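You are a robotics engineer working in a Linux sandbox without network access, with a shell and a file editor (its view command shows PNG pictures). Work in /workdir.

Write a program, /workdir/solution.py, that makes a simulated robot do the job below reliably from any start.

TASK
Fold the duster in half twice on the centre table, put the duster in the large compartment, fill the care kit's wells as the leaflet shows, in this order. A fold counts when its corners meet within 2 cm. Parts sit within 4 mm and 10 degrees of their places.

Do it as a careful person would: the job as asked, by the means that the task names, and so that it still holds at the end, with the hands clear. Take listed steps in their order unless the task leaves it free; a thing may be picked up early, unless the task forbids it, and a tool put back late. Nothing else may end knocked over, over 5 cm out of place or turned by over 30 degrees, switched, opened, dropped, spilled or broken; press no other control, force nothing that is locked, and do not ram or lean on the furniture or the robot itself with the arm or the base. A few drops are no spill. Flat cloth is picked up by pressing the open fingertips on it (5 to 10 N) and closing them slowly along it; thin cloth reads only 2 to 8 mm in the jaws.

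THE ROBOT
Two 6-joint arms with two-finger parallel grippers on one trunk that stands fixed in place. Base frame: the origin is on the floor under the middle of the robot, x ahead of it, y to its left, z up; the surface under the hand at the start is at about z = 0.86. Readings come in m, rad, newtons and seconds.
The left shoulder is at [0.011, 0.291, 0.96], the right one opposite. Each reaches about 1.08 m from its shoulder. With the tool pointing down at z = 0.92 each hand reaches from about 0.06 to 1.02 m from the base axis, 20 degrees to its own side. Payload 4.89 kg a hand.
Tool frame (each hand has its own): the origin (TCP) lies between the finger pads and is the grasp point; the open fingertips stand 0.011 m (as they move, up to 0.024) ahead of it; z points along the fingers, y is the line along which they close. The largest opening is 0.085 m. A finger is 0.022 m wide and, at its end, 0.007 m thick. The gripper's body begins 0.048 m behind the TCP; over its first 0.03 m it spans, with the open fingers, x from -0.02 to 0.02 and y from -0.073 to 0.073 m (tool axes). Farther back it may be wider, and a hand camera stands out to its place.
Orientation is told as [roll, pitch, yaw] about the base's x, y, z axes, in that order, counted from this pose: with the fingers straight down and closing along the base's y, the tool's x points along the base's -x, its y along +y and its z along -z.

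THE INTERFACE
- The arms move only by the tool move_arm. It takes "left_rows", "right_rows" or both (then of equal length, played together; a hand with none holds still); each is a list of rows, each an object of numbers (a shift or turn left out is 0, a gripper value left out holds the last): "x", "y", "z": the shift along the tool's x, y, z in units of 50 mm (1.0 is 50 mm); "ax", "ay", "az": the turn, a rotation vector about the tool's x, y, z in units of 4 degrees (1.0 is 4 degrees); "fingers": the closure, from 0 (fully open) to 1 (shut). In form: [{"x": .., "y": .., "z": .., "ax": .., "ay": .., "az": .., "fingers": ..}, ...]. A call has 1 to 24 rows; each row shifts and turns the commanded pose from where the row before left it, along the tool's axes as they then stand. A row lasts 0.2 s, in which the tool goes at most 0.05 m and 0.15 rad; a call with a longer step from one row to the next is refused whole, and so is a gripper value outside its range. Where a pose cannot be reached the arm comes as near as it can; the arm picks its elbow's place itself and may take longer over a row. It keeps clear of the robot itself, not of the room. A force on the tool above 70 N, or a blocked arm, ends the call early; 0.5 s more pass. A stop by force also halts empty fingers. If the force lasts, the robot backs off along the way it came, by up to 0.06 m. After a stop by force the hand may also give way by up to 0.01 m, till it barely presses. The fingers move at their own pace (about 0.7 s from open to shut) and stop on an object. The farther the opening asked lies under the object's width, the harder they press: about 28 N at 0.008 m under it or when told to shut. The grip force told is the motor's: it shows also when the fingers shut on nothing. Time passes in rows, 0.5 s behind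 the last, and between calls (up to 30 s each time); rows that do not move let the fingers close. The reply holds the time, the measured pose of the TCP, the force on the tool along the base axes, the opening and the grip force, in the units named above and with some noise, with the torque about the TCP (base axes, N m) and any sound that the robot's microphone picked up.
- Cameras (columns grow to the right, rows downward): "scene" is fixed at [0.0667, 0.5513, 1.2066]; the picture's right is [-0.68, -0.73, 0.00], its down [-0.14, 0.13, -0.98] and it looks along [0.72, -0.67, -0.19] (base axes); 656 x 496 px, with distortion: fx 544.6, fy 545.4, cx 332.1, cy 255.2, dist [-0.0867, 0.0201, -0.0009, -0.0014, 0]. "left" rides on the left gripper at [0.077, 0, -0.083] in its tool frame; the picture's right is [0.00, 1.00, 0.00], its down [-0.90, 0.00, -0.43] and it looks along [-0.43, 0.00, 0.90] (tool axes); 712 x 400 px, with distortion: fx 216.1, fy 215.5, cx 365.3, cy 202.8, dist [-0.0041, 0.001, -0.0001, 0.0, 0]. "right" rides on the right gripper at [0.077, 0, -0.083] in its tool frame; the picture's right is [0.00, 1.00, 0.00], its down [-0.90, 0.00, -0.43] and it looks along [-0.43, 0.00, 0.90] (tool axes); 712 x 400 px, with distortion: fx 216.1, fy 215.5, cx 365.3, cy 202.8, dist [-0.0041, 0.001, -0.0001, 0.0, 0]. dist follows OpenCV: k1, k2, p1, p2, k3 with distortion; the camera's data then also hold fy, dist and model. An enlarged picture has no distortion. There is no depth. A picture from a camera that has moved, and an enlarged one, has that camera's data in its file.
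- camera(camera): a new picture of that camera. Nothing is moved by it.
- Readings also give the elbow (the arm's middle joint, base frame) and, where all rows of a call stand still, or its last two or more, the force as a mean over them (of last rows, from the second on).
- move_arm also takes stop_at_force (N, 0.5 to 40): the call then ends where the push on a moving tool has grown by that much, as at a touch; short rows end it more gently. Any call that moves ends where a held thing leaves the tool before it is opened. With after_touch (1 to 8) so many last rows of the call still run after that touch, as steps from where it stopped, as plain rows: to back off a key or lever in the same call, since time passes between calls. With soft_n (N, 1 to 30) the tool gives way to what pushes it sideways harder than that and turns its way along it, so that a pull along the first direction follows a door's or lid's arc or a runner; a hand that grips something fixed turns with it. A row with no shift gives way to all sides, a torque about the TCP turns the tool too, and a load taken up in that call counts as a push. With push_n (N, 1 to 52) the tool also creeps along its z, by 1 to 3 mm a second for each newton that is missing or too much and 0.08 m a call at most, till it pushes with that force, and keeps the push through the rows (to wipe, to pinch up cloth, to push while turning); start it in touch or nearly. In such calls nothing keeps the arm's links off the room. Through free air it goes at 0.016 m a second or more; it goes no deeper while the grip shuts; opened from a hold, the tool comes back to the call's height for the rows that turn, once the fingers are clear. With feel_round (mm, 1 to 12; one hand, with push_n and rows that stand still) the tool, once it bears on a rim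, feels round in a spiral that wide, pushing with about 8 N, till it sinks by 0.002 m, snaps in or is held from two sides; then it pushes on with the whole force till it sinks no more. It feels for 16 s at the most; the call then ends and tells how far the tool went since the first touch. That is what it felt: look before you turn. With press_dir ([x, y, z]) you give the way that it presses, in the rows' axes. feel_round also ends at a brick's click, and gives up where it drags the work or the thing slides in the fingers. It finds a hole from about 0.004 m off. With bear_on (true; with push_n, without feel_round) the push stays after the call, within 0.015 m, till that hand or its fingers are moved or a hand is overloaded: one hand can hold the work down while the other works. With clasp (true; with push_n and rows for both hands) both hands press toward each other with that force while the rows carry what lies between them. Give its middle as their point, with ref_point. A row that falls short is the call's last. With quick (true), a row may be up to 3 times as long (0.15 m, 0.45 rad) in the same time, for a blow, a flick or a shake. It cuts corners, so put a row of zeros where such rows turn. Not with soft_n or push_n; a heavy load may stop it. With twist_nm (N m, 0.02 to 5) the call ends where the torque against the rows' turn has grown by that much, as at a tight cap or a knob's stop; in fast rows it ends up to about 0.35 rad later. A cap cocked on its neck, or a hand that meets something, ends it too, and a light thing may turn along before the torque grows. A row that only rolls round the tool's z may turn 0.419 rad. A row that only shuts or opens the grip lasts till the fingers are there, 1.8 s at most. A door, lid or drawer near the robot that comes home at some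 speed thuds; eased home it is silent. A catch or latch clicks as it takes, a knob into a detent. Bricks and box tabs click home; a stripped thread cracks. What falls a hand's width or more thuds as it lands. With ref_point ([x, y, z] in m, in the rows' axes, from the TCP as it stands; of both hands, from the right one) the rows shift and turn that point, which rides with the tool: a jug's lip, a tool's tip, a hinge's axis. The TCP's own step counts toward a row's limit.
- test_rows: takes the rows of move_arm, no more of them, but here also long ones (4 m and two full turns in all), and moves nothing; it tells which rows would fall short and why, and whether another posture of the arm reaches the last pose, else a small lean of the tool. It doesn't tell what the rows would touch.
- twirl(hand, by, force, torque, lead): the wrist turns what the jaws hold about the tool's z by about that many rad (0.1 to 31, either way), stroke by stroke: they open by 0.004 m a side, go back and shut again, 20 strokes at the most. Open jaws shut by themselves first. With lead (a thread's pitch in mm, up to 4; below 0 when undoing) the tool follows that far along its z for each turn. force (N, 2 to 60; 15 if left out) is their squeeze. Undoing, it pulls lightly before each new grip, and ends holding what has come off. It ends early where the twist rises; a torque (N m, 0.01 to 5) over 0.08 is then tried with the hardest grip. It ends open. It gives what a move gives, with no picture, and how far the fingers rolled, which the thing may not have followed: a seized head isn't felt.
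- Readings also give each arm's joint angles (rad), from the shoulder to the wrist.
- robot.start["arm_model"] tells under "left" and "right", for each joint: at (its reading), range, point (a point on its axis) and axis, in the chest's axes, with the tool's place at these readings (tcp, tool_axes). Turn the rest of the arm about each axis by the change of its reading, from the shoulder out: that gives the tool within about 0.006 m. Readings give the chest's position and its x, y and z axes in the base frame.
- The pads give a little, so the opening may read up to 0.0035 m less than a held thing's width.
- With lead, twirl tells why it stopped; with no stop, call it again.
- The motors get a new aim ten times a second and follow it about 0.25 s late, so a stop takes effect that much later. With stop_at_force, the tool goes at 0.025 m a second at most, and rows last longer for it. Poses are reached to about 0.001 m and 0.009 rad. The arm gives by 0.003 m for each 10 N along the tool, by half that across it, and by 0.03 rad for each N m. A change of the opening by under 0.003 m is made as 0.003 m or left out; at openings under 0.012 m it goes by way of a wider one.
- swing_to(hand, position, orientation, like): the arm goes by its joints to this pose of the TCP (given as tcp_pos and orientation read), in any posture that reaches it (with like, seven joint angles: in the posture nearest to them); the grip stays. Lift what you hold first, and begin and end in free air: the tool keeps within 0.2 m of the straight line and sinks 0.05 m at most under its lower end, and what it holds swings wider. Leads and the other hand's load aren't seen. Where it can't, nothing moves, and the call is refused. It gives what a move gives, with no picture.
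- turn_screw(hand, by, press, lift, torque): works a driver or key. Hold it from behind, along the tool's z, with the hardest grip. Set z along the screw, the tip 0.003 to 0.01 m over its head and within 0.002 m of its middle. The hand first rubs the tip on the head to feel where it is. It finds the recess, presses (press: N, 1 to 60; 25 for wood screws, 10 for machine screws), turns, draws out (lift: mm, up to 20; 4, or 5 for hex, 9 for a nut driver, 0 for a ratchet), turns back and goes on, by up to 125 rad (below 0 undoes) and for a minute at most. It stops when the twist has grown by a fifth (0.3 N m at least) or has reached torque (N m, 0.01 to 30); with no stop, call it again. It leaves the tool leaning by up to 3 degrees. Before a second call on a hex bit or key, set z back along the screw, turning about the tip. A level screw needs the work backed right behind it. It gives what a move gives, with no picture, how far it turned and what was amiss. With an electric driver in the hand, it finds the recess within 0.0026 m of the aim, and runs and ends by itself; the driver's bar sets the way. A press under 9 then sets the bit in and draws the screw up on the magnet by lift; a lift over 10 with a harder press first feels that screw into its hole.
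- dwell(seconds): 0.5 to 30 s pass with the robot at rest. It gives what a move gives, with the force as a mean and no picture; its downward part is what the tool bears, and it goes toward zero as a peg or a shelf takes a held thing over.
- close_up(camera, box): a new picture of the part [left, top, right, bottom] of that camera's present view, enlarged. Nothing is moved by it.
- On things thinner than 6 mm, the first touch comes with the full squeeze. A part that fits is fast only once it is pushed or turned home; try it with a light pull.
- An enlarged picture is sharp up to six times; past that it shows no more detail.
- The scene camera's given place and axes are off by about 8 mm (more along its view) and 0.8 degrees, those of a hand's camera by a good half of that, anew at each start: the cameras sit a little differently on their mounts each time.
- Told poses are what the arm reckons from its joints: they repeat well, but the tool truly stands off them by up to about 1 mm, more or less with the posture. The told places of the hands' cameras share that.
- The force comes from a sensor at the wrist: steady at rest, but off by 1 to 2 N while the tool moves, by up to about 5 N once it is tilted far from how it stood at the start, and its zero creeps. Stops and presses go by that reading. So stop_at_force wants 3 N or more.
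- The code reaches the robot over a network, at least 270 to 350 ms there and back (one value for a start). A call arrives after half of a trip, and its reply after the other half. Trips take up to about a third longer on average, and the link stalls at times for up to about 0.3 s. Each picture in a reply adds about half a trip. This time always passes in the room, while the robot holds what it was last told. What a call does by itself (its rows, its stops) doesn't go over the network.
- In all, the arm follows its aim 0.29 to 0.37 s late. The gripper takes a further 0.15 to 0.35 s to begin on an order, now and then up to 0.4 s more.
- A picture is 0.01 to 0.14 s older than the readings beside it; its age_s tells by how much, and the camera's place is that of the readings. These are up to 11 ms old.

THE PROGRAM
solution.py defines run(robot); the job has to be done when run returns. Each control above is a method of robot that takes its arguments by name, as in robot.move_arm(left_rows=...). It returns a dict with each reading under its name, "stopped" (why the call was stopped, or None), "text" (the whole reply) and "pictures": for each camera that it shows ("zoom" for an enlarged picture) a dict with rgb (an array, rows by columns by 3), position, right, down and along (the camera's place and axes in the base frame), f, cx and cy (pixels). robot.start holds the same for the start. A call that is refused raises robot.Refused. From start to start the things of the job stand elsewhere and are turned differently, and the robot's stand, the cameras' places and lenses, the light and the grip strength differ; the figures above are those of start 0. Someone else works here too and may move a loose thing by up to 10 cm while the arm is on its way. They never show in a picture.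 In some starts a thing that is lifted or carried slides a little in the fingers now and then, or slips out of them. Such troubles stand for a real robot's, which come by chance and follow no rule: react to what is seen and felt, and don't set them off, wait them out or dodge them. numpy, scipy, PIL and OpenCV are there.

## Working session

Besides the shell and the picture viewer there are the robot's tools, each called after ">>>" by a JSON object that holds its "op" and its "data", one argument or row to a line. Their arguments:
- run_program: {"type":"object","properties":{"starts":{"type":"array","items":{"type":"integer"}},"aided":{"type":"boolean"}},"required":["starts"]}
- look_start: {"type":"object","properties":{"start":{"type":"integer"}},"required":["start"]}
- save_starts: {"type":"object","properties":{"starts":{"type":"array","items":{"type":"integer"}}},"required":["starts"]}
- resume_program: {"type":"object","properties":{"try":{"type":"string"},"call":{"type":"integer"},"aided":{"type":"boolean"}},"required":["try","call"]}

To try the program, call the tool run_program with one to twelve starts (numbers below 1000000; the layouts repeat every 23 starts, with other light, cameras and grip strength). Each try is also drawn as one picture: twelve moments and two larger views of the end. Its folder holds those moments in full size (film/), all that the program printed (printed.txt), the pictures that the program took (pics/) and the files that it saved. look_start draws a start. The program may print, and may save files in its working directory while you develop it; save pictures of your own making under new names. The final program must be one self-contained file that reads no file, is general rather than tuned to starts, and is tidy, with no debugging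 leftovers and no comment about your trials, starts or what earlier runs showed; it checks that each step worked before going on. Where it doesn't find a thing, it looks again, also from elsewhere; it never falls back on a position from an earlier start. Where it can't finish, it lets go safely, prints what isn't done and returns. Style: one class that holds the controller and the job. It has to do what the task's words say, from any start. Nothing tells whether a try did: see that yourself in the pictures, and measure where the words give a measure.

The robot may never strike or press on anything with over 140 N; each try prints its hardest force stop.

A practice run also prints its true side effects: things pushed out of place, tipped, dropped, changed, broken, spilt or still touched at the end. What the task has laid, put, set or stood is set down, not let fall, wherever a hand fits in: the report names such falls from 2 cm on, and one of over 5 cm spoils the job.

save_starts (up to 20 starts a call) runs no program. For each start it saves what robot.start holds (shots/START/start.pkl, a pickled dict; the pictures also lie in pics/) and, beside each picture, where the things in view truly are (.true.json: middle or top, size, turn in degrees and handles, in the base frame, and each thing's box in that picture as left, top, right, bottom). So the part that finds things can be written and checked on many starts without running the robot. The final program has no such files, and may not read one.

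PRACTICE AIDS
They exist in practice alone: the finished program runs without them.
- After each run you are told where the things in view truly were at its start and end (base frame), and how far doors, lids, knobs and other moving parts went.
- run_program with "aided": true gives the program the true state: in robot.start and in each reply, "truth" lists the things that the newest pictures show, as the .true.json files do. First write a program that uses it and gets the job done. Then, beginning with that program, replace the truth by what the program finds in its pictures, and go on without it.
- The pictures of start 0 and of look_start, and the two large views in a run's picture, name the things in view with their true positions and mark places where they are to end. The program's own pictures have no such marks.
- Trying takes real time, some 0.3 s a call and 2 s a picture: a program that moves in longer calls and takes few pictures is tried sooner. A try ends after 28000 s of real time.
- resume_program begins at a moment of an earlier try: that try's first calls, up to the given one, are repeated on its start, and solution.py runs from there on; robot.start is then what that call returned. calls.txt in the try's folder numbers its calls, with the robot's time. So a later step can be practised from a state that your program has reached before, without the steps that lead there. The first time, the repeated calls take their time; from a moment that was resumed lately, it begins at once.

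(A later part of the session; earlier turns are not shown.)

```bash
cd /workdir && cat src/50_duster*
```

```text
    # ---- seeing the duster ----

    def find_work_area(self):
        """Finds the bare table to the left of the board: from the table's edge, and up to the green tape dispenser."""
        near, far, _, left = self.board
        cells = grid((near - 0.14, far + 0.1, left + 0.03, left + 0.7), 0.002, TABLE)
        for ahead, aside in ((0.08, 0.25), (0.04, 0.2), (0.12, 0.3)):
            view = self.look("left", placed(self.bench, vec(near + ahead, left + aside, TABLE)), 0.5, vec(0.26, 0.42, 0))
            pixels = project(view, placed(self.bench, cells))
            rise = np.median(np.diff(sample(view["tones"][..., 1], pixels[:70, :200]), axis=0), 1)
            if rise.max() > 0.025:
                break
        else:
            raise Trouble("the table's edge was not found")
        edge = cells[np.argmax(rise) + 1, 0, 0]
        green = ndimage.binary_opening(sample(likeness(view, "green"), pixels) > 0.5, iterations=4)
        green &= cells[..., 1] > left + 0.25
        x, y, _ = cells[green].min(0) if green.any() else cells[-1, -1]
        self.fixtures["dispenser"] = [box_on(self.bench, (x - 0.005, x + 0.5, y - 0.005, y + 0.5), TABLE, TABLE + 0.21)]
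        self.fixtures["beside the dispenser"] = [box_on(self.bench, (edge, x + 0.5, y + 0.15, y + 0.5), TABLE, TABLE + 0.3)]
        self.zone = edge, far + 0.09, left, min(y, left + 0.5)

    def adjust_left_camera(self):
        """Finds, with the case's wells, how the left hand's camera is mounted."""
        views = [self.look("left", self.plate_middle(), distance, vec(0.11, 0.07, 0), turn(yaw * UP) @ TOOL_DOWN)
                 for yaw, distance in ((-1.9, 0.27), (-0.6, 0.33), (0.9, 0.27))]
        self.fit_mount("left", views, 0.001)
        self.balance(self.developed(self.picture("left")))

    def measure_edge(self):
        """Measures the table's near edge from close by and from over the table, where its front face does not show."""
        view = self.look("left", self.on_table(0.07, 0.17, 0), 0.3, vec(0.11, 0.18, 0))
        cells = grid((self.zone[0] - 0.025, self.zone[0] + 0.025, self.zone[2] + 0.02, self.zone[2] + 0.33), 0.0005, TABLE)
        tones = sample(view["tones"], project(view, placed(self.bench, cells)))
        step = ndimage.gaussian_filter1d(np.median(np.linalg.norm(tones[4:] - tones[:-4], axis=-1), 1), 2)
        self.zone = cells[2 + np.argmax(step), 0, 0], *self.zone[1:]
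        self.fixtures["table"] = [box_on(self.bench, (self.zone[0], 1.0, -2.0, 2.0), 0.0, TABLE)]

    def on_table(self, ahead, aside, up):
        """A place told from the work area's near right corner."""
        return placed(self.bench, vec(self.zone[0] + ahead, self.zone[2] + aside, TABLE + up))

    def off_corner(self, points):
        """How far places lie from the work area's near right corner: ahead, aside and up."""
        return in_frame(self.bench, points) - vec(self.zone[0], self.zone[2], TABLE)

    def duster_in(self, view, area, height=TABLE + 0.003):
        """The duster's outline within an area of the board's frame: its border, its corners and its size."""
        cells = placed(self.bench, grid(area, 0.001, height))
        pixels = project(view, cells)
        shown = sample(self.unhidden(view), pixels) > 0.99
        colours, raw = sample(view["colours"], pixels), sample(view["rgb"], pixels)
        colours[inside(in_frame(self.case, cells), CASE_AREA, 0.012) & (colours[..., 0] - colours[..., 2] < 0.55)] = 1.0
        mask = cloth_mask(redness_of(colours, raw), shown) if shown.mean() > 0.1 else None
        if mask is None or mask.sum() < 1500:
            return None
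        border = cells[0, 0] + 0.001 * border_of(mask) @ turn(self.bench[2] * UP).T
        shade = np.log(cv2.GaussianBlur(colours[..., 1], (0, 0), 1.5) + 0.1)
        ripple = np.abs(shade - cv2.GaussianBlur(shade * mask, (0, 0), 8) / (cv2.GaussianBlur(1.0 * mask, (0, 0), 8) + 1e-6))
        depth, hidden = ndimage.distance_transform_edt(mask), ~ndimage.binary_erosion(shown, iterations=3)
        corners = corners_of(border)
        for corner in corners:
            apart = np.linalg.norm(cells - corner["point"], axis=-1)
            rough = np.percentile(np.append(ripple[(depth > 5) & (apart < 0.045)], 0), 95)
            corner["mark"] = corner["square"] * np.exp(-(rough / 0.12) ** 2) * (apart[hidden].min() > 0.006)
        return {"border": border, "corners": corners, "area": mask.sum() * 1e-6, "whole": np.sum(mask & hidden) < 100,
                "inner": cells[depth > min(25, 0.7 * depth.max())], "wrinkles": cells[(ripple > 0.08) & (depth > 13)], "mask": mask, "colours": colours, "cells": cells}

    def see_duster(self):
        """Looks at the work area from above, and farther round if the duster is not there."""
        near, far, right, left = self.zone
        for aside in (0.0, -0.25, 0.2):
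            area = near - 0.05, far + 0.3 * abs(aside), right - 0.04 + aside, left + aside
            pose = self.viewpoint("left", self.on_table(0.15, 0.2 + aside, 0), 0.49, alone=True)
            self.travel({"right": self.rest_pose("right"), "left": pose}, FULL_OPENING)
            self.call("dwell", seconds=0.5)
            duster = self.duster_in(self.close_up("left", placed(self.bench, grid(area, 0.01, TABLE))), area)
            if duster:
                return {**duster, "whole": duster["whole"] and aside == 0}
        raise Trouble("the duster was not found")

    def edge_holds(self, duster):
        """Pairs of places to pinch on one hem, at a corner and as far from it as the hem can be followed.

        A tuck falls out where it hangs crosswise, so hems along which the duster is at its longest are worth most.
        """
        border, holds = duster["border"], []
        for corner, way in itertools.product(duster["corners"] if duster["area"] > 0.33 * DUSTER ** 2 else [], (-1, 1)):
            count, end = straight_run(border, corner["index"], way), None
            for other in duster["corners"]:
                steps = way * (other["index"] - corner["index"]) % len(border)
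                apart = np.linalg.norm(other["point"] - corner["point"])
                if other["mark"] > 0.3 and 0.9 * DUSTER < 0.001 * steps < 1.1 * DUSTER and 0.75 * DUSTER < apart < 1.06 * DUSTER:
                    count, end = steps, other
            if count > 115 and corner["mark"] > 0.1:
                hem = stretch_of(border, corner["index"], corner["index"] + way * count)
                along = unit(hem[-1] - hem[0])
                first = corner["point"] + BESIDE * corner["sides"][way] + WITHIN * corner["sides"][-way]
                last = (end["point"] + BESIDE * end["sides"][-way] + WITHIN * end["sides"][way] if end
                        else hem[-20 - count // 18] + WITHIN * way * np.cross(UP, along))
                extent = np.ptp(border @ along) + 0.02 * abs(along @ heading(self.bench[2]))
                worth = 0.001 * count * (corner["mark"] + (end["mark"] if end else 0.0)) ** 0.5
                worth *= np.clip(extent / DUSTER, 0.88, 1) ** 6
                holds.append({"points": np.array([first, last]), "slack": False, "length": DUSTER - WITHIN - 0.015,
                              "worth": worth})
        return holds

    @staticmethod
    def tip_holds(duster):
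        """Pairs of places to pinch: at a tip of the outline, and beside another tip that lies far from it.

        Held askew like this, the duster's free corners do not come to lie on each other.
        """
        border, holds = duster["border"], []
        for (tip, other), way in itertools.product(itertools.permutations(duster["corners"], 2), (-1, 1)):
            index = other["index"] + 85 * way
            middle, along, wavy = line_through(stretch_of(border, index - 15, index + 15))
            points = np.array([tip["point"] + 0.024 * tip["inward"], middle + 0.012 * np.cross(UP, along)])
            span = min(np.linalg.norm(tip["point"] - other["point"]), 0.25, np.linalg.norm(points[1] - points[0]) + 0.08)
            holds.append({"points": points, "slack": True, "length": 0.27,
                          "worth": 0.15 * span * (1 + 0.4 * tip["mark"] + 0.2 * other["mark"] - min(100 * wavy, 0.3))})
        return holds

    def flaw_allowed(self):
        """How far a side's corners may be from square; the longer the duster has been spread in vain, the farther."""
        return 0.016 if self.folds else 0.0085 + 0.0003 * self.spreads

    def side_to_hold(self, duster):
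        """The ends, from right to left, of the side to take the duster by; None if it does not lie fit for that.

        One layer wrinkles if it is turned far, so there it has to be the near side. Its far part need not be flat.
        """
        box = rectangle_round(duster["border"])
        sides = np.stack([box, np.roll(box, 1, 0)], 1)
        if self.folds:
            sizes = np.sort(np.linalg.norm(sides[:2, 1] - sides[:2, 0], axis=1))
            log("sizes", sizes * 1000)
            dog_eared = any(np.sum(np.linalg.norm(duster["wrinkles"] - corner, axis=1) < 0.06) > 25 for corner in box)
            log("eared", dog_eared)
            fit = not dog_eared and np.abs(sizes - vec(DUSTER / 2, DUSTER / self.folds) - SPRING).max() < MISFIT
            length, play, least = DUSTER / 2 + SPRING, 0.014, -0.3
        else:
            fit, length, play, least = duster["area"] > 0.66 * DUSTER ** 2, DUSTER, 0.012, 0.93
        left = heading(self.bench[2] + np.pi / 2 - 0.3 * (self.folds == 1))
        for ends in sorted(sides, key=lambda ends: -unit(ends[1] - ends[0]) @ left):
            ends, flaw = measured_side(duster["border"], ends)
            side = ends[1] - ends[0]
            if fit and unit(side) @ left > least:
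                log("side", self.folds, flaw * 1000, (length - np.linalg.norm(side)) * 1000, self.side_err(ends))
                if flaw < self.flaw_allowed() and abs(np.linalg.norm(side) - length) < play:
                    return ends
        return None

    def trailing_side(self, ahead):
        """The ends of the side that trails so far from the table's edge, each seen from the hand on its side, and its flaw."""
        aside = self.off_corner(self.tips())[:, 1] + vec(-INSET, INSET)
        ends, borders = np.array([self.on_table(ahead, y, 0.003) for y in aside]), []
        for hand, end in zip(HANDS, ends):
            x, y, _ = in_frame(self.bench, end)
            area = x - 0.07, x + 0.095, y - 0.085 + 0.01 * SIDE[hand], y + 0.085 + 0.01 * SIDE[hand]
            patch = self.duster_in(self.close_up(hand, placed(self.bench, grid(area, 0.005, TABLE))), area)
            if patch is None:
                return ends, np.inf
            borders.append(patch["border"][inside(in_frame(self.bench, patch["border"]), area, -0.004)])
        return measured_side(np.vstack(borders), ends)

    def lies_stowed(self):
        """Whether the duster is seen lying in the compartment, still folded."""
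        self.rest("left")
        self.look_for_case()
        middle = placed(self.case, vec(0, (COMPARTMENT_AREA[2] + COMPARTMENT_AREA[3]) / 2, CASE_FLOOR))
        view = self.look("right", middle, 0.36, vec(0.15, 0.15, 0))
        x, y, _ = in_frame(self.bench, middle)
        duster = self.duster_in(view, widened((x, x, y, y), 0.15), CASE_FLOOR + 0.008)
        if duster is None:
            return False
        box = rectangle_round(duster["border"])
        sizes = np.linalg.norm(box[1:3] - box[:2], axis=1)
        log("stowed sizes", sizes * 1000, duster["area"] / DUSTER ** 2)
        return (np.abs(sizes - DUSTER / 2 - SPRING).max() < MISFIT
                and inside(in_frame(self.case, duster["border"]), COMPARTMENT_AREA, 0.005).all())

    # ---- planning for two hands on the duster ----

    def leant_options(self, hand, tip, wanted, grip):
        """Poses near wanted axes that put the fingertips at a place, their balls, and the cost of those in reach and clear.

        For a pinch they lean only about their closing direction, so that both touch, and the corners that touch are aimed.
        """
        if grip == "shut":
            (axes, lean), twist = self.leanings(wanted), 0.0
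        else:
            level = np.cross(UP, unit(at_height(wanted[:, 2], 0)))
            leans, twists, pivot = ((np.arange(-14, 15) * 0.05, np.arange(-2, 3) * 0.3, wanted[:, 1]) if grip == "pinch"
                                    else (np.arange(-1, 5) * 0.07, np.arange(-2, 3) * 0.1, level))
            lean, twist = np.reshape(np.meshgrid(leans, twists), (2, -1))
            axes = turn(np.outer(twist, UP)) @ turn(np.outer(lean, pivot)) @ wanted
        opening = PINCH_OPENING * (grip == "pinch")
        points = tip - tip_ahead(opening) * axes[..., 2]
        if grip == "pinch":
            points += 0.009 * np.clip(6 * axes[:, 2, :1], -1, 1) * axes[..., 0]
        if grip != "clamp":
            points[:, 2] = tip[2] - (axes[:, 2] @ self.finger_balls(opening)[:, :3].T).min(1)
        centres, radii = self.balls(hand, points, axes, opening, fingers=False)
        good = self.reachable(hand, points, axes) & ((self.distance(centres) - radii).min(-1) > 0.01)
        if grip == "clamp":
            good &= self.reachable(hand, points - 0.02 * heading(self.bench[2]), axes)
        return {"points": points, "axes": axes, "centres": centres.astype(np.float32), "radii": radii.astype(np.float32),
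                "cost": np.where(good, lean ** 2 + twist ** 2, np.inf)}

    def both(self, tips, lean, facing, grip="shut", before=None, limit=1.5):
        """The best poses for the hands at two tips, leant about their line and with the cameras along it, and the cost.

        Poses that point like those before are preferred.
        """
        line = unit(at_height(tips[1] - tips[0], 0))
        options = [self.leant_options(hand, tip, turn(-lean * line) @ tool_axes(-UP, np.cross(way * line, UP)), grip)
                   for hand, tip, way in zip(HANDS, tips, facing)]
        for hand, option in zip(HANDS, options) if before else ():
            option["cost"] += 0.3 * np.sum((option["axes"][..., 2] - before[hand][1][:, 2]) ** 2, -1)
        cost = np.add.outer(*[option["cost"] for option in options])
        order = np.argsort(cost, axis=None)[:np.sum(cost < limit)]
        for chunk in filter(len, np.split(order, range(10, len(order), 200))):
            pairs = np.unravel_index(chunk, cost.shape)
            balls = [(option["centres"][picks], option["radii"]) for option, picks in zip(options, pairs)]
            apart = self.gap_between(*balls) > 0.016
            if apart.any():
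                best = tuple(picks[np.argmax(apart)] for picks in pairs)
                poses = [(option["points"][pick], option["axes"][pick]) for option, pick in zip(options, best)]
                return dict(zip(HANDS, poses)), cost[best]
        return None, np.inf

    def course_cost(self, stations, facing, grip, limit):
        """The cost of gripping at the first station and going through the others without a wrist unwinding."""
< truncated lines 236-331 >
... for hand, (point, axes) in poses.items()}
                      for back in (0.025, 0.008)], 0.02):
            raise Trouble("the fingers did not get down to the duster")
        self.stay(poses, 5, push_n=7)
        if self.stay(poses, 7, np.linspace(PINCH_OPENING, 0, 8)[1:], push_n=7):
            self.stay(poses, 3, 0.0)
        self.shift(poses, 0.02 * UP, step=0.007, opening=0.0)
        self.note("pinched")

    def release(self, hands):
        self.stay(hands, 4, np.linspace(0.012, 0.03, 4))
        self.move([{hand: self.within_reach(hand, self.aim[hand][0] + 0.07 * UP, self.aim[hand][1]) for hand in hands}], 0.02)

    @staticmethod
    def jaws(poses, opening, by=0.0):
        """Poses for an opening that leave the lower fingertip where it is in the given shut poses, or so far from there."""
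        shorter = tip_ahead(0) - tip_ahead(opening)
        return {hand: (point + by + shorter * axes[:, 2] + np.sign(axes[2, 1]) * opening / 2 * axes[:, 1], axes)
                for hand, (point, axes) in poses.items()}

    def clamp(self, ends, courses):
        """Takes the side that juts over the table's edge by its faces: a finger rises under each end and the other shuts on it.

        Returns the plan for going on, or None if a hand has missed or has bunched the cloth.
        """
        aside = self.off_corner(ends)[:, 1] + vec(INSET, -INSET)
        plan = self.best_course(np.array([self.on_table(-0.004, y, 0.002) for y in aside]), courses, "clamp")
        if plan is None:
            raise Trouble("the hands cannot take the duster at the table's edge")
        log("CLAMP", plan["cost"], plan["facing"], vec(*[np.arccos(-plan["poses"][h][1][2, 2]) for h in HANDS]))
        back, down = -0.03 * heading(self.bench[2]), -0.026 * UP
        self.travel(self.jaws(plan["poses"], CLAMP_OPENING, back - down), CLAMP_OPENING)
        if self.move([self.jaws(plan["poses"], CLAMP_OPENING, by) for by in (back + down, down, 0.0)], 0.008):
            raise Trouble("the fingers did not get under the duster")
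        self.note("under")
        openings = np.append(np.linspace(CLAMP_OPENING, 0, 8)[1:], [0.0, 0.0])
        rows = [self.jaws(plan["poses"], opening) for opening in openings]
        self.play({hand: tuple(map(np.array, zip(*[row[hand] for row in rows]))) for hand in HANDS}, openings)
        self.note("clamped")
        if len(self.holding()) == 2 and max(map(self.width, HANDS)) < 0.0055 + 0.0015 * self.folds:
            return plan
        self.unclamp(HANDS)
        return None

    def unclamp(self, hands):
        """Lifts the upper fingers off the cloth and draws the lower ones out from under it."""
        poses = {hand: self.aim[hand] for hand in hands}
        self.move([self.jaws(poses, opening) for opening in (0.007, 0.014, 0.014, 0.014)], opening=0.014)
        drawn = {hand: (point - 0.035 * axes[:, 2], axes) for hand, (point, axes) in self.aim.items() if hand in hands}
        self.move([drawn], 0.006)
        self.move([{hand: self.within_reach(hand, point + 0.04 * UP, axes) for hand, (point, axes) in drawn.items()}], 0.02)

    def let_down(self):
        """Draws the hands back. If they still hold the duster, one of them lays it in the work area first."""
        self.aim = {hand: self.pose(hand) for hand in HANDS}
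        keeper = self.holding()[-1:]
        for hand in HANDS:
            if hand not in keeper:
                self.unclamp([hand])
                self.rest(hand)
        for hand in keeper:
            axes = tool_axes(-UP, self.aim[hand][1][:, 1])
            rise = self.within_reach(hand, at_height(self.aim[hand][0], TABLE + 0.36), axes)
            self.move([{hand: self.within_reach(hand, at_height(rise[0], max(self.aim[hand][0][2], TABLE + 0.1)), axes)}], 0.03)
            self.travel({hand: self.within_reach(hand, self.on_table(0.08, 0.17, 0.36), axes)}, step=0.03)
            self.move([{hand: self.within_reach(hand, self.on_table(0.28, 0.17, 0.05), axes)}], 0.025)
            self.release([hand])

    def fetch(self, duster):
        """Pinches the duster with one hand, wherever it lies, and lays it in the work area."""
        self.rest(*HANDS)
        places = duster["inner"][self.off_corner(duster["inner"])[:, 0] > 0.025]
        for place in self.dice.permutation(places)[:20]:
            tip = at_height(place, self.support(place) + 0.006)
            for hand, angle in itertools.product(HANDS[::-1], np.arange(4) * np.pi / 2):
                option = self.leant_options(hand, tip, turn(angle * UP) @ TOOL_DOWN, "pinch")
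                best = np.argmin(option["cost"])
                if option["cost"][best] < 0.3 and self.distance(tip + 0.02 * UP) > 0.025:
                    log("FETCH", hand, self.off_corner(tip))
                    self.pinch({hand: (option["points"][best], option["axes"][best])})
                    return self.let_down()
        raise Trouble("the duster lies out of the hands' reach")

    def tauten(self):
        """Draws the left hand away from the right till the cloth between them is straight; returns their distance."""
        tips, span = self.tips(), self.span()
        if span < 0.34 and self.shift(["left"], (0.345 - span) * unit(tips[1] - tips[0]), step=0.004, stop_at_force=3):
            return self.span() - 0.012
        return self.span()

    def spread(self, duster):
        """Lifts the duster by the best hold that the hands can take and that has not failed, and drags it out over the table.

        Every so often its hems are passed over, as they may be creases that would stay in.
        """
        holds, options = self.tip_holds(duster) + (self.edge_holds(duster) if self.spreads % 7 else []), []
        self.spreads += 1
        for hold in sorted(holds, key=lambda hold: -hold["worth"]):
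            if options and hold["worth"] < max(option[0] for option in options):
                break
            tried = any(np.linalg.norm(hold["points"] - point, axis=1).min() < 0.015 for point in self.failed)
            if not tried and self.off_corner(hold["points"]).min(0)[:2].min() > 0.015:
                plan = self.best_course(hold["points"], [(0.0, self.over_the_edge(hold["length"]))], "pinch")
                options += [(hold["worth"] / (1 + 0.4 * plan["cost"]), hold, plan)] if plan else []
        if not options:
            self.failed = []
            return self.fetch(duster)
        _, hold, plan = max(options, key=lambda option: option[0])
        log("SPREAD", "tips" if hold["slack"] else "edge", False, hold["worth"], plan["cost"], plan["facing"], self.cloth_err(hold["points"]), self.off_corner(hold["points"])[:, :2] * 1000)
        self.failed += list(hold["points"])
        self.pinch(plan["poses"])
        self.lift(plan, 0.2)
        self.lead(plan, plan["way"](self.span())[:1], 0.03)
        self.lead(plan, plan["way"](self.tauten() if hold["slack"] else self.span())[1:], 0.018)
        self.release(HANDS)
        self.failed = []

    def slide(self, duster, ends, ahead):
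        """Presses the left hand's open fingertips on the flat duster, and turns and shifts a side to lie so far from the edge."""
        along = unit(ends[1] - ends[0])
        inward = np.cross(along, UP)
        angle = -np.arctan2(*in_frame(vec(0, 0, self.bench[2]), inward)[1::-1])
        spot, line = (ends.mean(0) + DUSTER / 2 * inward, inward) if self.folds == 1 else (ends.mean(0) + 0.07 * inward, along)
        shares = np.linspace(0, 1, int(abs(angle) / 0.06) + 2)
        border, start = self.off_corner(duster["border"]), self.off_corner(spot)
        reach = np.array([((border - start) @ turn(share * angle * UP).T).min(0) for share in shares])
        goal = vec(ahead, MARGIN, 0) - turn(angle * UP) @ (self.off_corner(ends[0]) - start)
        near = max(border[:, 0].min(), 0.005) if abs(angle) > 0.3 else border[:, 0].min()
        aside = np.interp(shares, [0, 1], [border[:, 1].min(), goal[1] + reach[-1, 1]])
        corners = np.column_stack([0 * shares + near, aside, 0 * shares])
        points = np.array([self.on_table(x, y, 0.009 + tip_ahead(FULL_OPENING)) for x, y, _ in (start, *(corners - reach), goal)])
        turns = turn(np.outer(np.concatenate([[0], shares, [1]]), angle * UP))
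        axes = min((turns @ tool_axes(-UP, way * line) for way in (1, -1)),
                   key=lambda axes: np.abs(np.unwrap(self.skeleton("left", points, axes)["roll"])).max())
        clear = self.clearance("left", points + 0.01 * UP, axes, FULL_OPENING) >= 0.005
        if not (clear & self.reachable("left", points, axes)).all():
            raise Trouble("the hand cannot slide the duster from there")
        log("SLIDE", self.folds, angle, (goal - start)[:2] * 1000)
        self.travel({"left": (points[0] + 0.035 * UP, axes[0])}, FULL_OPENING)
        self.move([{"left": (points[0], axes[0])}], 0.02)
        self.stay(["left"], 5, push_n=6)
        points[:, 2] = self.aim["left"][0][2]
        self.move([{"left": pose} for pose in zip(points[1:], axes[1:])], 0.01, push_n=6)
        self.shift(["left"], 0.04 * UP, step=0.02)

    def bring_over_edge(self, duster, ends):
        """Slides the duster till a side juts over the table's edge; returns that side's ends, or None if they are not there yet.

        What juts out may droop or curl, so its look is only half trusted, and the slide has to start from a side on the table.
        """
        if self.off_corner(ends)[:, 0].min() < -0.006:
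            return self.slide(duster, ends, 0.025)
        self.slide(duster, ends, -OVERHANG - SLIDE_LAG)
        wanted = np.array([self.on_table(-OVERHANG, MARGIN + aside, 0.003) for aside in (0, np.linalg.norm(ends[1] - ends[0]))])
        seen, flaw = measured_side(self.see_duster()["border"], wanted)
        self.note("SLID")
        ahead, aside, _ = self.off_corner(seen).T
        log("juts", flaw * 1000, ahead * 1000, aside * 1000)
        if flaw > 0.02 or np.abs(seen - wanted).max() > 0.018 or ahead.mean() > -0.005:
            return None
        return np.array([self.on_table(x, y, 0.003) for x, y in zip((ahead - OVERHANG) / 2 + 0.001, aside)])

    def fold(self, ends):
        """Clamps a side, drags the duster out behind it, and brings it back onto the trailing side; tells whether it did."""
        flaps = -0.004 - self.off_corner(ends)[:, 0] + LANDING
        length = DUSTER - flaps.mean()
        plan = self.clamp(ends, [(0.0, self.over_the_edge(length))])
        if plan is None:
            return False
        span = self.span() - 0.001
        stations = plan["way"](span)
        self.lift(plan, 0.17)
        self.lead(plan, stations[:1], 0.03)
        self.lead(plan, stations[1:-1], 0.018)
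        self.note("out")
        upper = DUSTER / 2 - flaps.mean()
        self.lead(plan, [(stations[-2][0] - back * upper * heading(self.bench[2]) + (up * upper - 0.028) * UP, 0.0)
                         for back, up in ((0.4, 0.62), (0.95, 0.95))], 0.018)
        trailing, flaw = self.trailing_side(0.02)
        short = np.linalg.norm(ends[1] - ends[0]) - np.linalg.norm(trailing[1] - trailing[0])
        ahead = self.off_corner(trailing)[:, 0]
        self.note("apex")
        log("trailing", flaw * 1000, short * 1000, ahead * 1000, self.side_err(trailing))
        if flaw > self.flaw_allowed() or abs(short) > 0.016 or np.abs(ahead - 0.018).max() > 0.023 or ahead.mean() > 0.028:
            self.lead(plan, stations[-2:], 0.018)
            self.release(HANDS)
            return False
        along = unit(trailing[1] - trailing[0])
        inward = np.cross(along, UP)
        landing = at_height(trailing.mean(0), TABLE) + np.outer([-0.5, 0.5], span * along) + np.outer(flaps, inward)
        arc = [(0.57, 0.8, 0.3), (0.38, 0.63, 0.5), (0.16, 0.34, 0.7), (0.0, 0.06, 0.8)]
        self.lead(plan, [(landing + upper * (back * inward + up * UP), lean) for back, up, lean in arc], 0.012)
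        self.note("down")
        self.unclamp(HANDS)
        self.note("free")
        log("FOLDED")
        return True

    def stow(self, ends):
        """Clamps the folded duster's open side and lays the duster in the compartment; tells whether the hands had it."""
        self.rest("left")
        self.look_for_case()
        plan = self.clamp(ends, list(self.stowing_courses()))
        if plan is None:
            return False
        span = self.span() - 0.001
        self.lift(plan, 0.1)
        for first in (0, 1, 1):
            stations = plan["way"](span)
            log("STOW", unit(at_height(stations[-1][0][0] - stations[1][0][0], 0)), stations[-1][1])
            self.lead(plan, stations[first:2], 0.025)
            self.note("hang")
            if not self.case_was_moved():
                self.lead(plan, stations[2:4], 0.012)
                if not self.case_was_moved():
                    break
        self.lead(plan, stations[4:], 0.005, stop_at_force=12)
        self.note("down")
        log("leans", vec(*[np.arccos(-self.aim[h][1][2, 2]) for h in HANDS]))
        self.unclamp(HANDS)
        self.note("STOWED")
        return True

    def clear_work_area(self):
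        """Stands the parts that are on the duster's side of the board, or in the case, somewhere else."""
        for name in list(PARTS) * 5:
            if name in self.parts and name not in self.seated:
                middle = self.middle(name)
                if in_frame(self.bench, middle)[1] > self.board[3] - 0.065 or inside(in_frame(self.case, middle), CASE_AREA):
                    self.move_part(name, False)

    def fold_and_stow(self):
        """Spreads the duster out, folds it twice and stows it, each step after a new look. What goes wrong is begun anew."""
        tries = troubles = 0
        for _ in range(20):
            try:
                duster = self.see_duster()
                self.note("SEEN %d %.2f" % (self.folds, duster["area"] / DUSTER ** 2))
                ends = self.side_to_hold(duster) if duster["whole"] and tries < 4 else None
                tries += 1
                if ends is None:
                    self.folds = tries = 0
                    (self.spread if duster["whole"] else self.fetch)(duster)
                    continue
                ends = self.bring_over_edge(duster, ends)
                if ends is not None and self.folds < 2 and self.fold(ends):
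                    self.folds += 1
                    self.spreads = tries = 0
                elif ends is not None and self.folds == 2 and self.stow(ends):
                    self.stowings += 1
                    self.stowed = self.lies_stowed()
                    if self.stowed or self.stowings == 3:
                        self.lining = LINING
                        return
                    self.folds = 0
            except Trouble as trouble:
                log("TROUBLE", trouble)
                self.let_down()
                troubles += 1
                if troubles > 5:
                    raise
        raise Trouble("the duster would not lie right")
```

```bash
cd /workdir && sed -n 232,335p src/50_duster.py
```

```text
        return None, np.inf

    def course_cost(self, stations, facing, grip, limit):
        """The cost of gripping at the first station and going through the others without a wrist unwinding."""
        total, before = 0.0, None
        for index, (tips, lean) in enumerate(stations):
            weight = 1 / (len(stations) - 1) if index else 3.0
            poses, cost = self.both(tips, lean, facing, "shut" if index else grip,
                                    limit=min((limit - total) / weight, 1.4 if index else 1.0))
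            total += weight * cost
            if poses is None:
                return np.inf
            rolls = vec(*[self.skeleton(hand, poses[hand][0][None], poses[hand][1][None])["roll"][0] for hand in HANDS])
            if index and np.abs(rolls - before).max() > np.pi:
                return np.inf
            before = rolls
        return total

    def best_course(self, points, courses, grip):
        """Shares two places to grip out to the hands, and picks the cameras' facing and one of the courses; None if none will do.

        A course has a cost, and a way that gives its stations (the fingertips and their lean) for the span between them.
        """
        best, span = None, np.linalg.norm(points[1] - points[0])
        grips = [(points, 0.0), (points[::-1], 0.0)] if grip == "pinch" else [(points, CLAMP_LEAN)]
        for (shared, lean), (extra, way) in itertools.product(grips, courses):
            stations = way(span)
            extra += 0.1 * (1 - unit(shared[1] - shared[0]) @ unit(np.diff(stations[-1][0], axis=0)[0]))
            for facing in ((1, -1), (-1, -1), (1, 1), (-1, 1))[::1 if span > 0.17 else -1]:
                limit = best["cost"] if best else np.inf
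                cost = extra + self.course_cost([(shared, lean), *stations], facing, grip, limit - extra)
                if cost < limit:
                    best = {"cost": cost, "poses": self.both(shared, lean, facing, grip)[0], "way": way, "facing": facing}
        return best

    def over_the_edge(self, length):
        """The way that lays down what hangs so far from the fingertips: down beyond the table's edge and in over it.

        The edge sweeps the hem backward, so that it cannot tuck under.
        """
        def way(span):
            aside = np.clip((self.zone[3] - self.zone[2] - span) / 2, 0.045, MARGIN + INSET)
            return [(np.array([self.on_table(ahead, y, up) for y in (aside, aside + span)]), 0.0)
                    for ahead, up in ((-0.045, length + 0.05), (-0.045, 0.025 + 0.25 * length), (0.05, 0.04),
                                      (length + 0.01, 0.028), (length + 0.03, 0.013))]
        return way

    def stowing_courses(self):
        """Ways to bring the hanging duster over the compartment and lay it down there, best with the hands backing."""
        near, far, right, left = COMPARTMENT_AREA
        for angle, side, aside in itertools.product(np.radians([90, 0, 180]), (-1, 1), (0.0, 0.012)):
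            line = heading(angle)
            away = side * np.cross(line, UP)
            middle = vec((near + far) / 2 - aside * abs(line[0]), (right + left) / 2 + aside * abs(line[1]), CASE_FLOOR)

            def way(span, middle=middle, away=away, line=line, side=side):
                path = [(middle + vec(-0.04, 0.22, STOW_PATH[0][1]), 0.0)]
                path += [(middle + s * away + h * UP, lean) for s, h, lean in STOW_PATH]
                return [(placed(self.case, point + np.outer([-0.5, 0.5], span * line)), -side * lean) for point, lean in path]
            yield 10 * aside + 0.3 * (side > 0), way

    # ---- handling the duster ----

    def tips(self):
        return np.array([point + tip_ahead(0) * axes[:, 2] for point, axes in map(self.pose, HANDS)])

    def span(self):
        return np.linalg.norm(np.diff(self.tips(), axis=0))

    def holding(self):
        """The hands that have cloth between their shut fingers."""
        return [hand for hand in HANDS if EMPTY < self.width(hand) < 0.02 and self.state[hand + "_grip_force"] > 1]

    def lead(self, plan, stations, step, **options):
        """Takes the hands that hold the duster through stations; their line turns without shrinking."""
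        ways, now = [self.aim], self.tips()
        for tips, lean in stations:
            first, last = now[1] - now[0], tips[1] - tips[0]
            angle = np.arctan2(np.cross(first, last)[2], first @ last)
            count = int(max(abs(angle) / 0.25, np.linalg.norm(tips - now, axis=1).max() / 0.07)) + 1
            for share in np.arange(1, count + 1) / count:
                line = (1 - share) * turn(share * angle * UP) @ first + share * turn((share - 1) * angle * UP) @ last
                middle = (1 - share) * now.mean(0) + share * tips.mean(0)
                poses = self.both(middle + np.outer([-0.5, 0.5], line), lean, plan["facing"], before=ways[-1])[0]
                ways += [poses] if poses else []
            now = tips
        if poses is None:
            raise Trouble("the hands cannot take the duster there")
        stop = self.move(ways[1:], step, 0.0, **options)
        if stop or len(self.holding()) < 2:
            raise Trouble("the duster slipped, or the arms were stopped")

    def lift(self, plan, height):
        self.lead(plan, [(at_height(self.tips().T, [TABLE + height] * 2).T, 0.0)], 0.025)

    def pinch(self, poses):
        """Presses the open fingertips on the cloth, closes them slowly and lifts a little."""
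        self.travel({hand: self.within_reach(hand, point + 0.06 * UP, axes) for hand, (point, axes) in poses.items()},
                    PINCH_OPENING)
        if self.move([{hand: (point - back * axes[:, 2], axes) for hand, (point, axes) in poses.items()}
                      for back in (0.025, 0.008)], 0.02):
            raise Trouble("the fingers did not get down to the duster")
        self.stay(poses, 5, push_n=7)
        if self.stay(poses, 7, np.linspace(PINCH_OPENING, 0, 8)[1:], push_n=7):
```

```bash
cd /workdir && cat src/00_head.py src/15_cloth.py src/60_job.py src/dbg.py; cat e17.py mk.sh; ls runs/035_start110 runs/035_start110/film; ls runs/035_start110/pics | wc -l
```

```text
"""Fold the duster twice, stow it in the care kit and fill the kit's wells."""
import contextlib
import itertools

import cv2
import numpy as np
from scipy import ndimage
from scipy.optimize import least_squares
from scipy.spatial.transform import Rotation

HANDS = ("right", "left")
UP = np.array([0.0, 0.0, 1.0])
TOOL_DOWN = np.diag([-1.0, 1.0, -1.0])
CORNERS = np.array(list(itertools.product((-1.0, 1.0), repeat=3)))

# Arms and grippers (m).
SIDE = {"right": 1.0, "left": -1.0}
SHOULDER = {"right": np.array([0.06, -0.42, 0.96]), "left": np.array([0.06, 0.42, 0.96])}
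UPPER_ARM, FOREARM, WRIST_ASIDE, WRIST_LINK, WRIST_TO_TCP = 0.425, 0.392, 0.134, 0.1, 0.242
STRETCH = 0.803
FULL_OPENING, EMPTY = 0.085, 0.0007
CAMERA_MOUNT = np.array([0.077, 0.0, -0.083])
CAMERA_AXES = np.array([[0.0, -0.903, -0.43], [1.0, 0.0, 0.0], [0.0, -0.43, 0.903]])
CLEAR_SIGHT = np.array([-0.15, 0.0, 0.989])

# Heights (m), and rectangles (near, far, right, left) measured from the middle of the case.
TABLE, BOARD, CASE_FLOOR, PLATE, RIM = 0.86, 0.87, 0.875, 0.89, 0.896
BOARD_SIZE = np.array([0.296, 0.444])
CASE_AREA = (-0.105, 0.105, -0.165, 0.165)
PLATE_AREA = (-0.1, 0.1, -0.16, -0.048)
COMPARTMENT_AREA = (-0.1, 0.1, -0.042, 0.16)
UNSEEN = np.array([1.0, 0.0, TABLE]), np.eye(3), np.array([0.5, 1.0, 0.11])

# The leaflet's parts in its order: the well's place in the case, the cylinders (radius, from, to, colour)
# that make up the part, and whether a lid's seam marks its top.
PARTS = {
    "fret oil": {"well": (0.072, -0.132), "seam": False,
                 "shape": [(0.013, 0.0, 0.054, "yellow"), (0.0088, 0.064, 0.082, "black")]},
    "polish": {"well": (0.072, -0.076), "seam": False,
               "shape": [(0.017, 0.0, 0.07, "blue"), (0.0088, 0.08, 0.1, "black")]},
    "slide": {"well": (0.024, -0.132), "seam": False, "shape": [(0.012, 0.0, 0.058, "brass")]},
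    "brush": {"well": (0.024, -0.076), "seam": False,
              "shape": [(0.0105, 0.0, 0.046, "green"), (0.0113, 0.046, 0.0715, "bristle")]},
    "lube stick": {"well": (-0.024, -0.132), "seam": True, "shape": [(0.009, 0.0, 0.046, "black")]},
    "pin tube": {"well": (-0.024, -0.076), "seam": True, "shape": [(0.011, 0.0, 0.05, "purple")]},
    "wax pot": {"well": (-0.072, -0.132), "seam": True, "shape": [(0.015, 0.0, 0.036, "white")]},
    "pick tin": {"well": (-0.072, -0.076), "seam": True, "shape": [(0.018, 0.0, 0.034, "red")]},
}
WELL_PLAY = 0.0008
CARRY_STEP = 0.016
SEAM = 0.8
SURE, LIKELY = 0.45, 0.22
TAKING_ROOM, LEAVING_ROOM, SAG = 0.014, 0.007, 0.005

# The duster's side, and where it is pinched: how far beside a corner, how far within the hem and from what opening.
DUSTER = 0.293
BESIDE, WITHIN, PINCH_OPENING = 0.016, 0.013, 0.038

# To be clamped, a side juts over the table's edge and keeps a margin from the board; the fingers take it inset from its ends.
OVERHANG, MARGIN, INSET = 0.02, 0.045, 0.014
CLAMP_OPENING, CLAMP_LEAN = 0.062, 0.93

# How far cloth lags behind sliding fingers, how much farther than it jutted out a hem lands, what a crease adds
# to a folded duster's size, by how much that size may be off, and its thickness.
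SLIDE_LAG, LANDING, SPRING, MISFIT, LINING = 0.003, 0.0085, 0.006, 0.015, 0.011

# The fingertips' way (ahead, up, lean) to lay the folded duster in the compartment, from the middle of its floor.
STOW_PATH = (-0.06, 0.185, 0.0), (-0.085, 0.145, 0.0), (-0.005, 0.07, 0.3), (0.035, 0.028, 0.6), (0.047, 0.012, 0.6)

# Ranges of hue (degrees), saturation and brightness, with the grey board as white, and the step in tone
# to be expected at a thing's edge; the most telling colours first.
COLOURS = {
    "blue": ((200, 245), (0.25, 2), (0.1, 9), 0.35),
    "purple": ((255, 305), (0.2, 2), (0.1, 9), 0.35),
    "red": ((-15, 13), (0.35, 2), (0.2, 9), 0.35),
    "green": ((75, 165), (0.15, 2), (0.1, 9), 0.35),
    "yellow": ((40, 66), (0.42, 2), (0.4, 9), 0.3),
    "brass": ((29, 54), (0.52, 2), (-1, 9), 0.35),
    "bristle": ((10, 44), (0.12, 0.55), (-1, 0.78), 0.5),
    "black": ((-99, 999), (-1, 0.42), (-1, 0.7), 0.7),
    "white": ((-99, 999), (-1, 0.22), (0.8, 9), 0.2),
}



def redness_of(colours, raw):
    """How red each pixel is; where the picture's red is clipped, it is told from how far the green exceeds the blue."""
    red, green, blue = cv2.split(colours)
    clipped = np.clip((cv2.GaussianBlur(np.float32(raw[..., 0]), (0, 0), 1) - 246) / 6, 0, 1)
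    red = red + clipped * np.maximum(0.98 * green * (green / np.maximum(blue, 0.05)) ** 0.55 - red, 0)
    return red - 1.23 * green + 0.23 * blue


def cloth_mask(redness, shown):
    """The largest patch that is redder than the wood, cut out along its sharpest border; None if there is none."""
    smooth = cv2.blur(redness, (9, 9))[shown]
    wood = np.median(np.append(smooth[smooth < 0.17], 0.06))
    level = (redness - wood) / (np.median(np.append(smooth[smooth > wood + 0.11], wood + 0.2)) - wood)
    labels, count = ndimage.label(ndimage.binary_opening((level > 0.55) & shown, iterations=5))
    if count == 0:
        return None
    core = labels == 1 + np.argmax(np.bincount(labels.ravel())[1:])
    table = ndimage.binary_erosion(level < 0.2, iterations=2) | ~shown | (ndimage.distance_transform_edt(~core) > 45)
    image = np.dstack([np.clip(60 + 130 * level, 0, 255).astype(np.uint8)] * 3)
    flooded = cv2.watershed(image, np.where(core, 2, table).astype(np.int32))
    return ndimage.binary_opening(ndimage.binary_fill_holes(flooded == 2), iterations=2)


def border_of(mask):
    """Points round a mask (row, column, 0), anticlockwise and one cell apart."""
    contour = max(cv2.findContours(mask.astype(np.uint8), cv2.RETR_EXTERNAL, cv2.CHAIN_APPROX_NONE)[0], key=len)
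    points = ndimage.gaussian_filter1d(contour[:, 0, ::-1].astype(float), 1.5, axis=0, mode="wrap")
    points = np.vstack([points, points[0]])
    along = np.concatenate([[0], np.cumsum(np.linalg.norm(np.diff(points, axis=0), axis=1))])
    steps = np.arange(0, along[-1], 1.0)
    points = np.stack([np.interp(steps, along, points[:, 0]), np.interp(steps, along, points[:, 1]), 0 * steps], 1)
    return points + np.cross(unit(np.roll(points, -2, 0) - np.roll(points, 2, 0)), UP)


def stretch_of(border, first, last):
    """The border's points from one index to another, either way round."""
    way = 1 if last > first else -1
    return border[np.arange(first, last + way, way) % len(border)]


def line_through(points):
    """The middle and the direction of a row of points, and how far they stray from that line."""
    middle = points.mean(0)
    _, spread, axes = np.linalg.svd(points - middle, full_matrices=False)
    return middle, axes[0] * np.sign(axes[0] @ (points[-1] - points[0])), spread[1] / np.sqrt(len(points))


def corners_of(border):
    """The border's sharp outward turns: where their sides meet, the ways along them and how square they are (0 to 1)."""
    before, after = unit(border - np.roll(border, 12, 0)), unit(np.roll(border, -12, 0) - border)
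    turning = np.arctan2(np.cross(before, after)[:, 2], np.sum(before * after, 1))
    corners = []
    for index in np.flatnonzero((turning > 0.6) & (turning == ndimage.maximum_filter1d(turning, 25, mode="wrap"))):
        (a, back, wavy), (b, on, wavier) = (line_through(stretch_of(border, index + 6 * way, index + 36 * way))
                                            for way in (-1, 1))
        angle = np.arccos(np.clip(back @ on, -1, 1))
        point = a + back * np.cross(b - a, on)[2] / np.cross(back, on)[2] if 0.5 < angle < 2.3 else border[index]
        gap = np.linalg.norm(point - border[index])
        square = np.exp(-((angle - np.pi / 2) / 0.35) ** 2 - (wavy ** 2 + wavier ** 2) / 0.0012 ** 2 - (gap / 0.009) ** 2)
        corners.append({"index": index, "point": point if gap < 0.008 else border[index], "sides": {-1: back, 1: on},
                        "inward": np.cross(UP, unit(before[index] + after[index])), "square": square})
    return corners


def straight_run(border, index, way):
    """Over how many points the border runs straight on from an index."""
    points = stretch_of(border, index + 4 * way, index + 310 * way) - border[(index + 4 * way) % len(border)]
    for count in range(20, len(points), 2):
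        if np.abs(np.cross(points[:count], unit(points[count]))[:, 2]).max() > 0.003 + 0.00003 * count:
            break
    aside = np.abs(np.cross(points[:count], unit(points[3 * count // 4]))[:, 2])
    return 4 + np.argmax(points[:count] @ unit(points[count // 2]) - aside)


def rectangle_round(border):
    """The corners of the smallest rectangle round a border, anticlockwise."""
    corners = cv2.boxPoints(cv2.minAreaRect(np.float32(1000 * border[:, :2]))) / 1000
    corners = np.column_stack([corners, np.full(4, border[0, 2])])
    return corners[np.argsort(np.arctan2(*(corners - corners.mean(0)).T[1::-1]))]


def measured_side(border, ends):
    """Moves the rough ends of a side to where its line meets those of the sides next to it; also tells its worst flaw."""
    ends = np.array(ends)
    for _ in range(4):
        along = unit(ends[1] - ends[0])
        inward, flaws = np.cross(along, UP), []
        for end, way in zip(ends, (along, -along)):
            s, t = (border - end) @ way, (border - end) @ inward
            hem, side = t[(s > 0.018) & (s < 0.05) & (np.abs(t) < 0.04)], s[(t > 0.018) & (t < 0.055) & (np.abs(s) < 0.04)]
            if min(len(hem), len(side)) < 8:
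                return ends, np.inf
            end += np.median(hem) * inward + np.median(side) * way
            flaws += [np.linalg.norm(border - end, axis=1).min(), 2 * hem.std(), 2 * side.std()]
    return ends, max(flaws)

    # ---- the job ----

    def learn_case(self):
        self.rest("left")
        self.find_case()
        self.rest("right")

    def learn_work_area(self):
        self.find_work_area()
        self.adjust_left_camera()
        self.measure_edge()
        self.rest("left")

    def withdraw(self):
        self.rest(*HANDS)

    def persist(self, step):
        """Does a step, and takes it up again with free hands if it breaks off; tells whether it came to its end."""
        for _ in range(3):
            try:
                step()
                return True
            except MISHAPS as mishap:
                print("Broken off:", mishap)
                log("BROKEN", __import__("traceback").format_exc()[-150:])
                with contextlib.suppress(*MISHAPS):
                    self.let_all_go()
                    self.withdraw()
        return False

    def work(self):
        """Does the steps in their order, as far as they go, and prints what is not done."""
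        for step in (self.learn_case, self.learn_work_area, self.survey, self.clear_work_area,
                     self.fold_and_stow, self.fill_wells):
            if not self.persist(step):
                break
        self.persist(self.withdraw)
        undone = ["the duster is not folded twice"] if self.folds < 2 else []
        undone += [] if self.stowed else ["the duster is not seen lying folded in the large compartment"]
        undone += [f"the {name} is not in its well" for name in PARTS if name not in self.seated]
        print("Not done: " + "; ".join(undone) + "." if undone else "Done.")


def run(robot):
    CareKitJob(robot).work()

import pickle, time, sys
_log = open('log.txt', 'w');_job=[];_dump=open('views.pkl','wb');LIMIT=[900]
def log(*a):
    _log.write('%4.0f '%(_job[0].state['time_s'] if _job else 0)+' '.join(str(np.round(x, 3 if np.abs(x).max()<1.5 else 1).tolist()) if isinstance(x, (np.ndarray, np.floating, float)) else str(x).replace('\n',' ')[:150] for x in a) + '\n'); _log.flush()
def thing(s, name):
    for t in s.state.get('truth', []):
        if t['name'] == name: s.__dict__.setdefault('_seen', {})[name] = t
    return s.__dict__.get('_seen', {}).get(name)
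TN=dict(zip(PARTS,['fret oil bottle','polish bottle','guitar slide','dusting brush','lube stick','bridge pin tube','wax pot','pick tin']))
def _err(s,name,part):
    t=[t for t in s.state.get('truth', []) if t['name']==TN[name]]
    if not t:return 'err ?'
    return 'err %s tilt %s/%.0f'%(np.round((part['foot']+part['axis']*s.length(name)/2-t[0]['centre'])*1000,1).tolist(),t[0]['tilt'],np.degrees(np.arccos(np.clip(part['axis'][2],-1,1))))
CareKitJob.err=_err
_init=CareKitJob.__init__
def _i(s,r):_init(s,r);_job.append(s)
CareKitJob.__init__=_i
_call=CareKitJob.call
def _c(s,control,**k):
    if s.state['time_s']-s.robot.start['time_s']>LIMIT[0]:raise RuntimeError('time limit')
    r=_call(s,control,**k)
    if 'out of reach' in r['text'] or (r['stopped'] and 'stop_at_force' not in k):
        log('STOP',r['stopped'],[l[:140] for l in r['text'].split('\n') if 'reach' in l][:1],[(round(float(a['stretch'][0]),3),round(float(a['roll'][0]),2)) for a in (s.skeleton(h,*(x[None] for x in s.pose(h))) for h in HANDS)])
    return r
CareKitJob.call=_c
_view=CareKitJob.view_of;_n=[0]
def _v(s,hand,picture):
    v=_view(s,hand,picture);f=sys._getframe(2);by=[]
    while f and len(by)<3:by.append(f.f_code.co_name);f=f.f_back
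    d={k:v[k] for k in('hand','told','focal','centre','dist','tool','opening')};d['png']=cv2.imencode('.png',np.ascontiguousarray(v['rgb']),[cv2.IMWRITE_PNG_COMPRESSION,1])[1]
    pickle.dump(dict(view=d,by=by,t=s.state['time_s'],truth=s.state.get('truth'),job={k:x for k,x in s.__dict__.items() if k not in('robot','state','_seen') and not callable(x)},state={k:x for k,x in s.state.items() if k not in('pictures','truth','text')}),_dump);_dump.flush()
    return v
CareKitJob.view_of=_v

def _note(s,tag):
    d=thing(s,'duster');o=0
    f=lambda P:' '.join('(%d,%d,%d)'%tuple(np.round(s.off_corner(vec(*p))*1000)) for p in P)
    log(tag,d['lies_open'],f(d['own_corners']),'| tips',f(s.tips()),'w',vec(s.width('right'),s.width('left'))*1000+1e-3,'%d/%d'%tuple(s.state[h+'_grip_force'] for h in HANDS))
CareKitJob.note=_note
def _cerr(s,pts):
    C=np.array(thing(s,'duster')['own_corners'])[:,:2];D=np.linalg.norm(pts[:,None,:2]-C,axis=-1)
    return ' '.join('c%d:%d'%(d.argmin(),d.min()*1000) for d in D)+' span %d'%(np.linalg.norm(pts[1]-pts[0])*1000)
CareKitJob.cloth_err=_cerr

def _crerr(s,pts):
    C=np.array(thing(s,'duster')['own_corners'])[:,:2];n=np.cross(UP,unit(pts[1]-pts[0]))[:2]
    return 'side '+str(np.round((C-pts[0,:2])@n*1000).astype(int).tolist())+' span %d'%(np.linalg.norm(pts[1]-pts[0])*1000)
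CareKitJob.crease_err=_crerr
def _serr(s,ends):
    C=np.array(thing(s,'duster')['own_corners']);o=[]
    for e in ends:o.append(np.round((C[np.linalg.norm((C-e)[:,:2],axis=1)<.03]-at_height(e,TABLE))*1000).astype(int).tolist())
    return 'true-seen '+str(o).replace(' ','')
CareKitJob.side_err=_serr
def guarded(f):
    def run(robot):
        import traceback
        try:f(robot)
        except Exception:_log.write(traceback.format_exc()[-700:]);_log.flush()
    return run
@guarded
def run(robot):
    s=CareKitJob(robot);LIMIT[0]=1700
    _c=s.call;s._seen={}
    def call(control,**k):
        r=_c(control,**k)
        for t in r.get('truth') or []:s._seen[t['name']]=t
        return r
    s.call=call
    s.work();log('FINISHED',len(s.seated));s.note('END')
#!/bin/bash
cd /workdir; cat src/[0-8]*.py src/dbg.py "$@" > /workdir/solution.py
runs/035_start110:
calls.txt
film
film.png
pics
printed.txt
solution.py

runs/035_start110/film:
00_0s.png
01_37s.png
02_74s.png
03_121s.png
04_186s.png
05_259s.png
06_418s.png
07_581s.png
08_759s.png
09_886s.png
10_1045s.png
11_1202s.png
226
```

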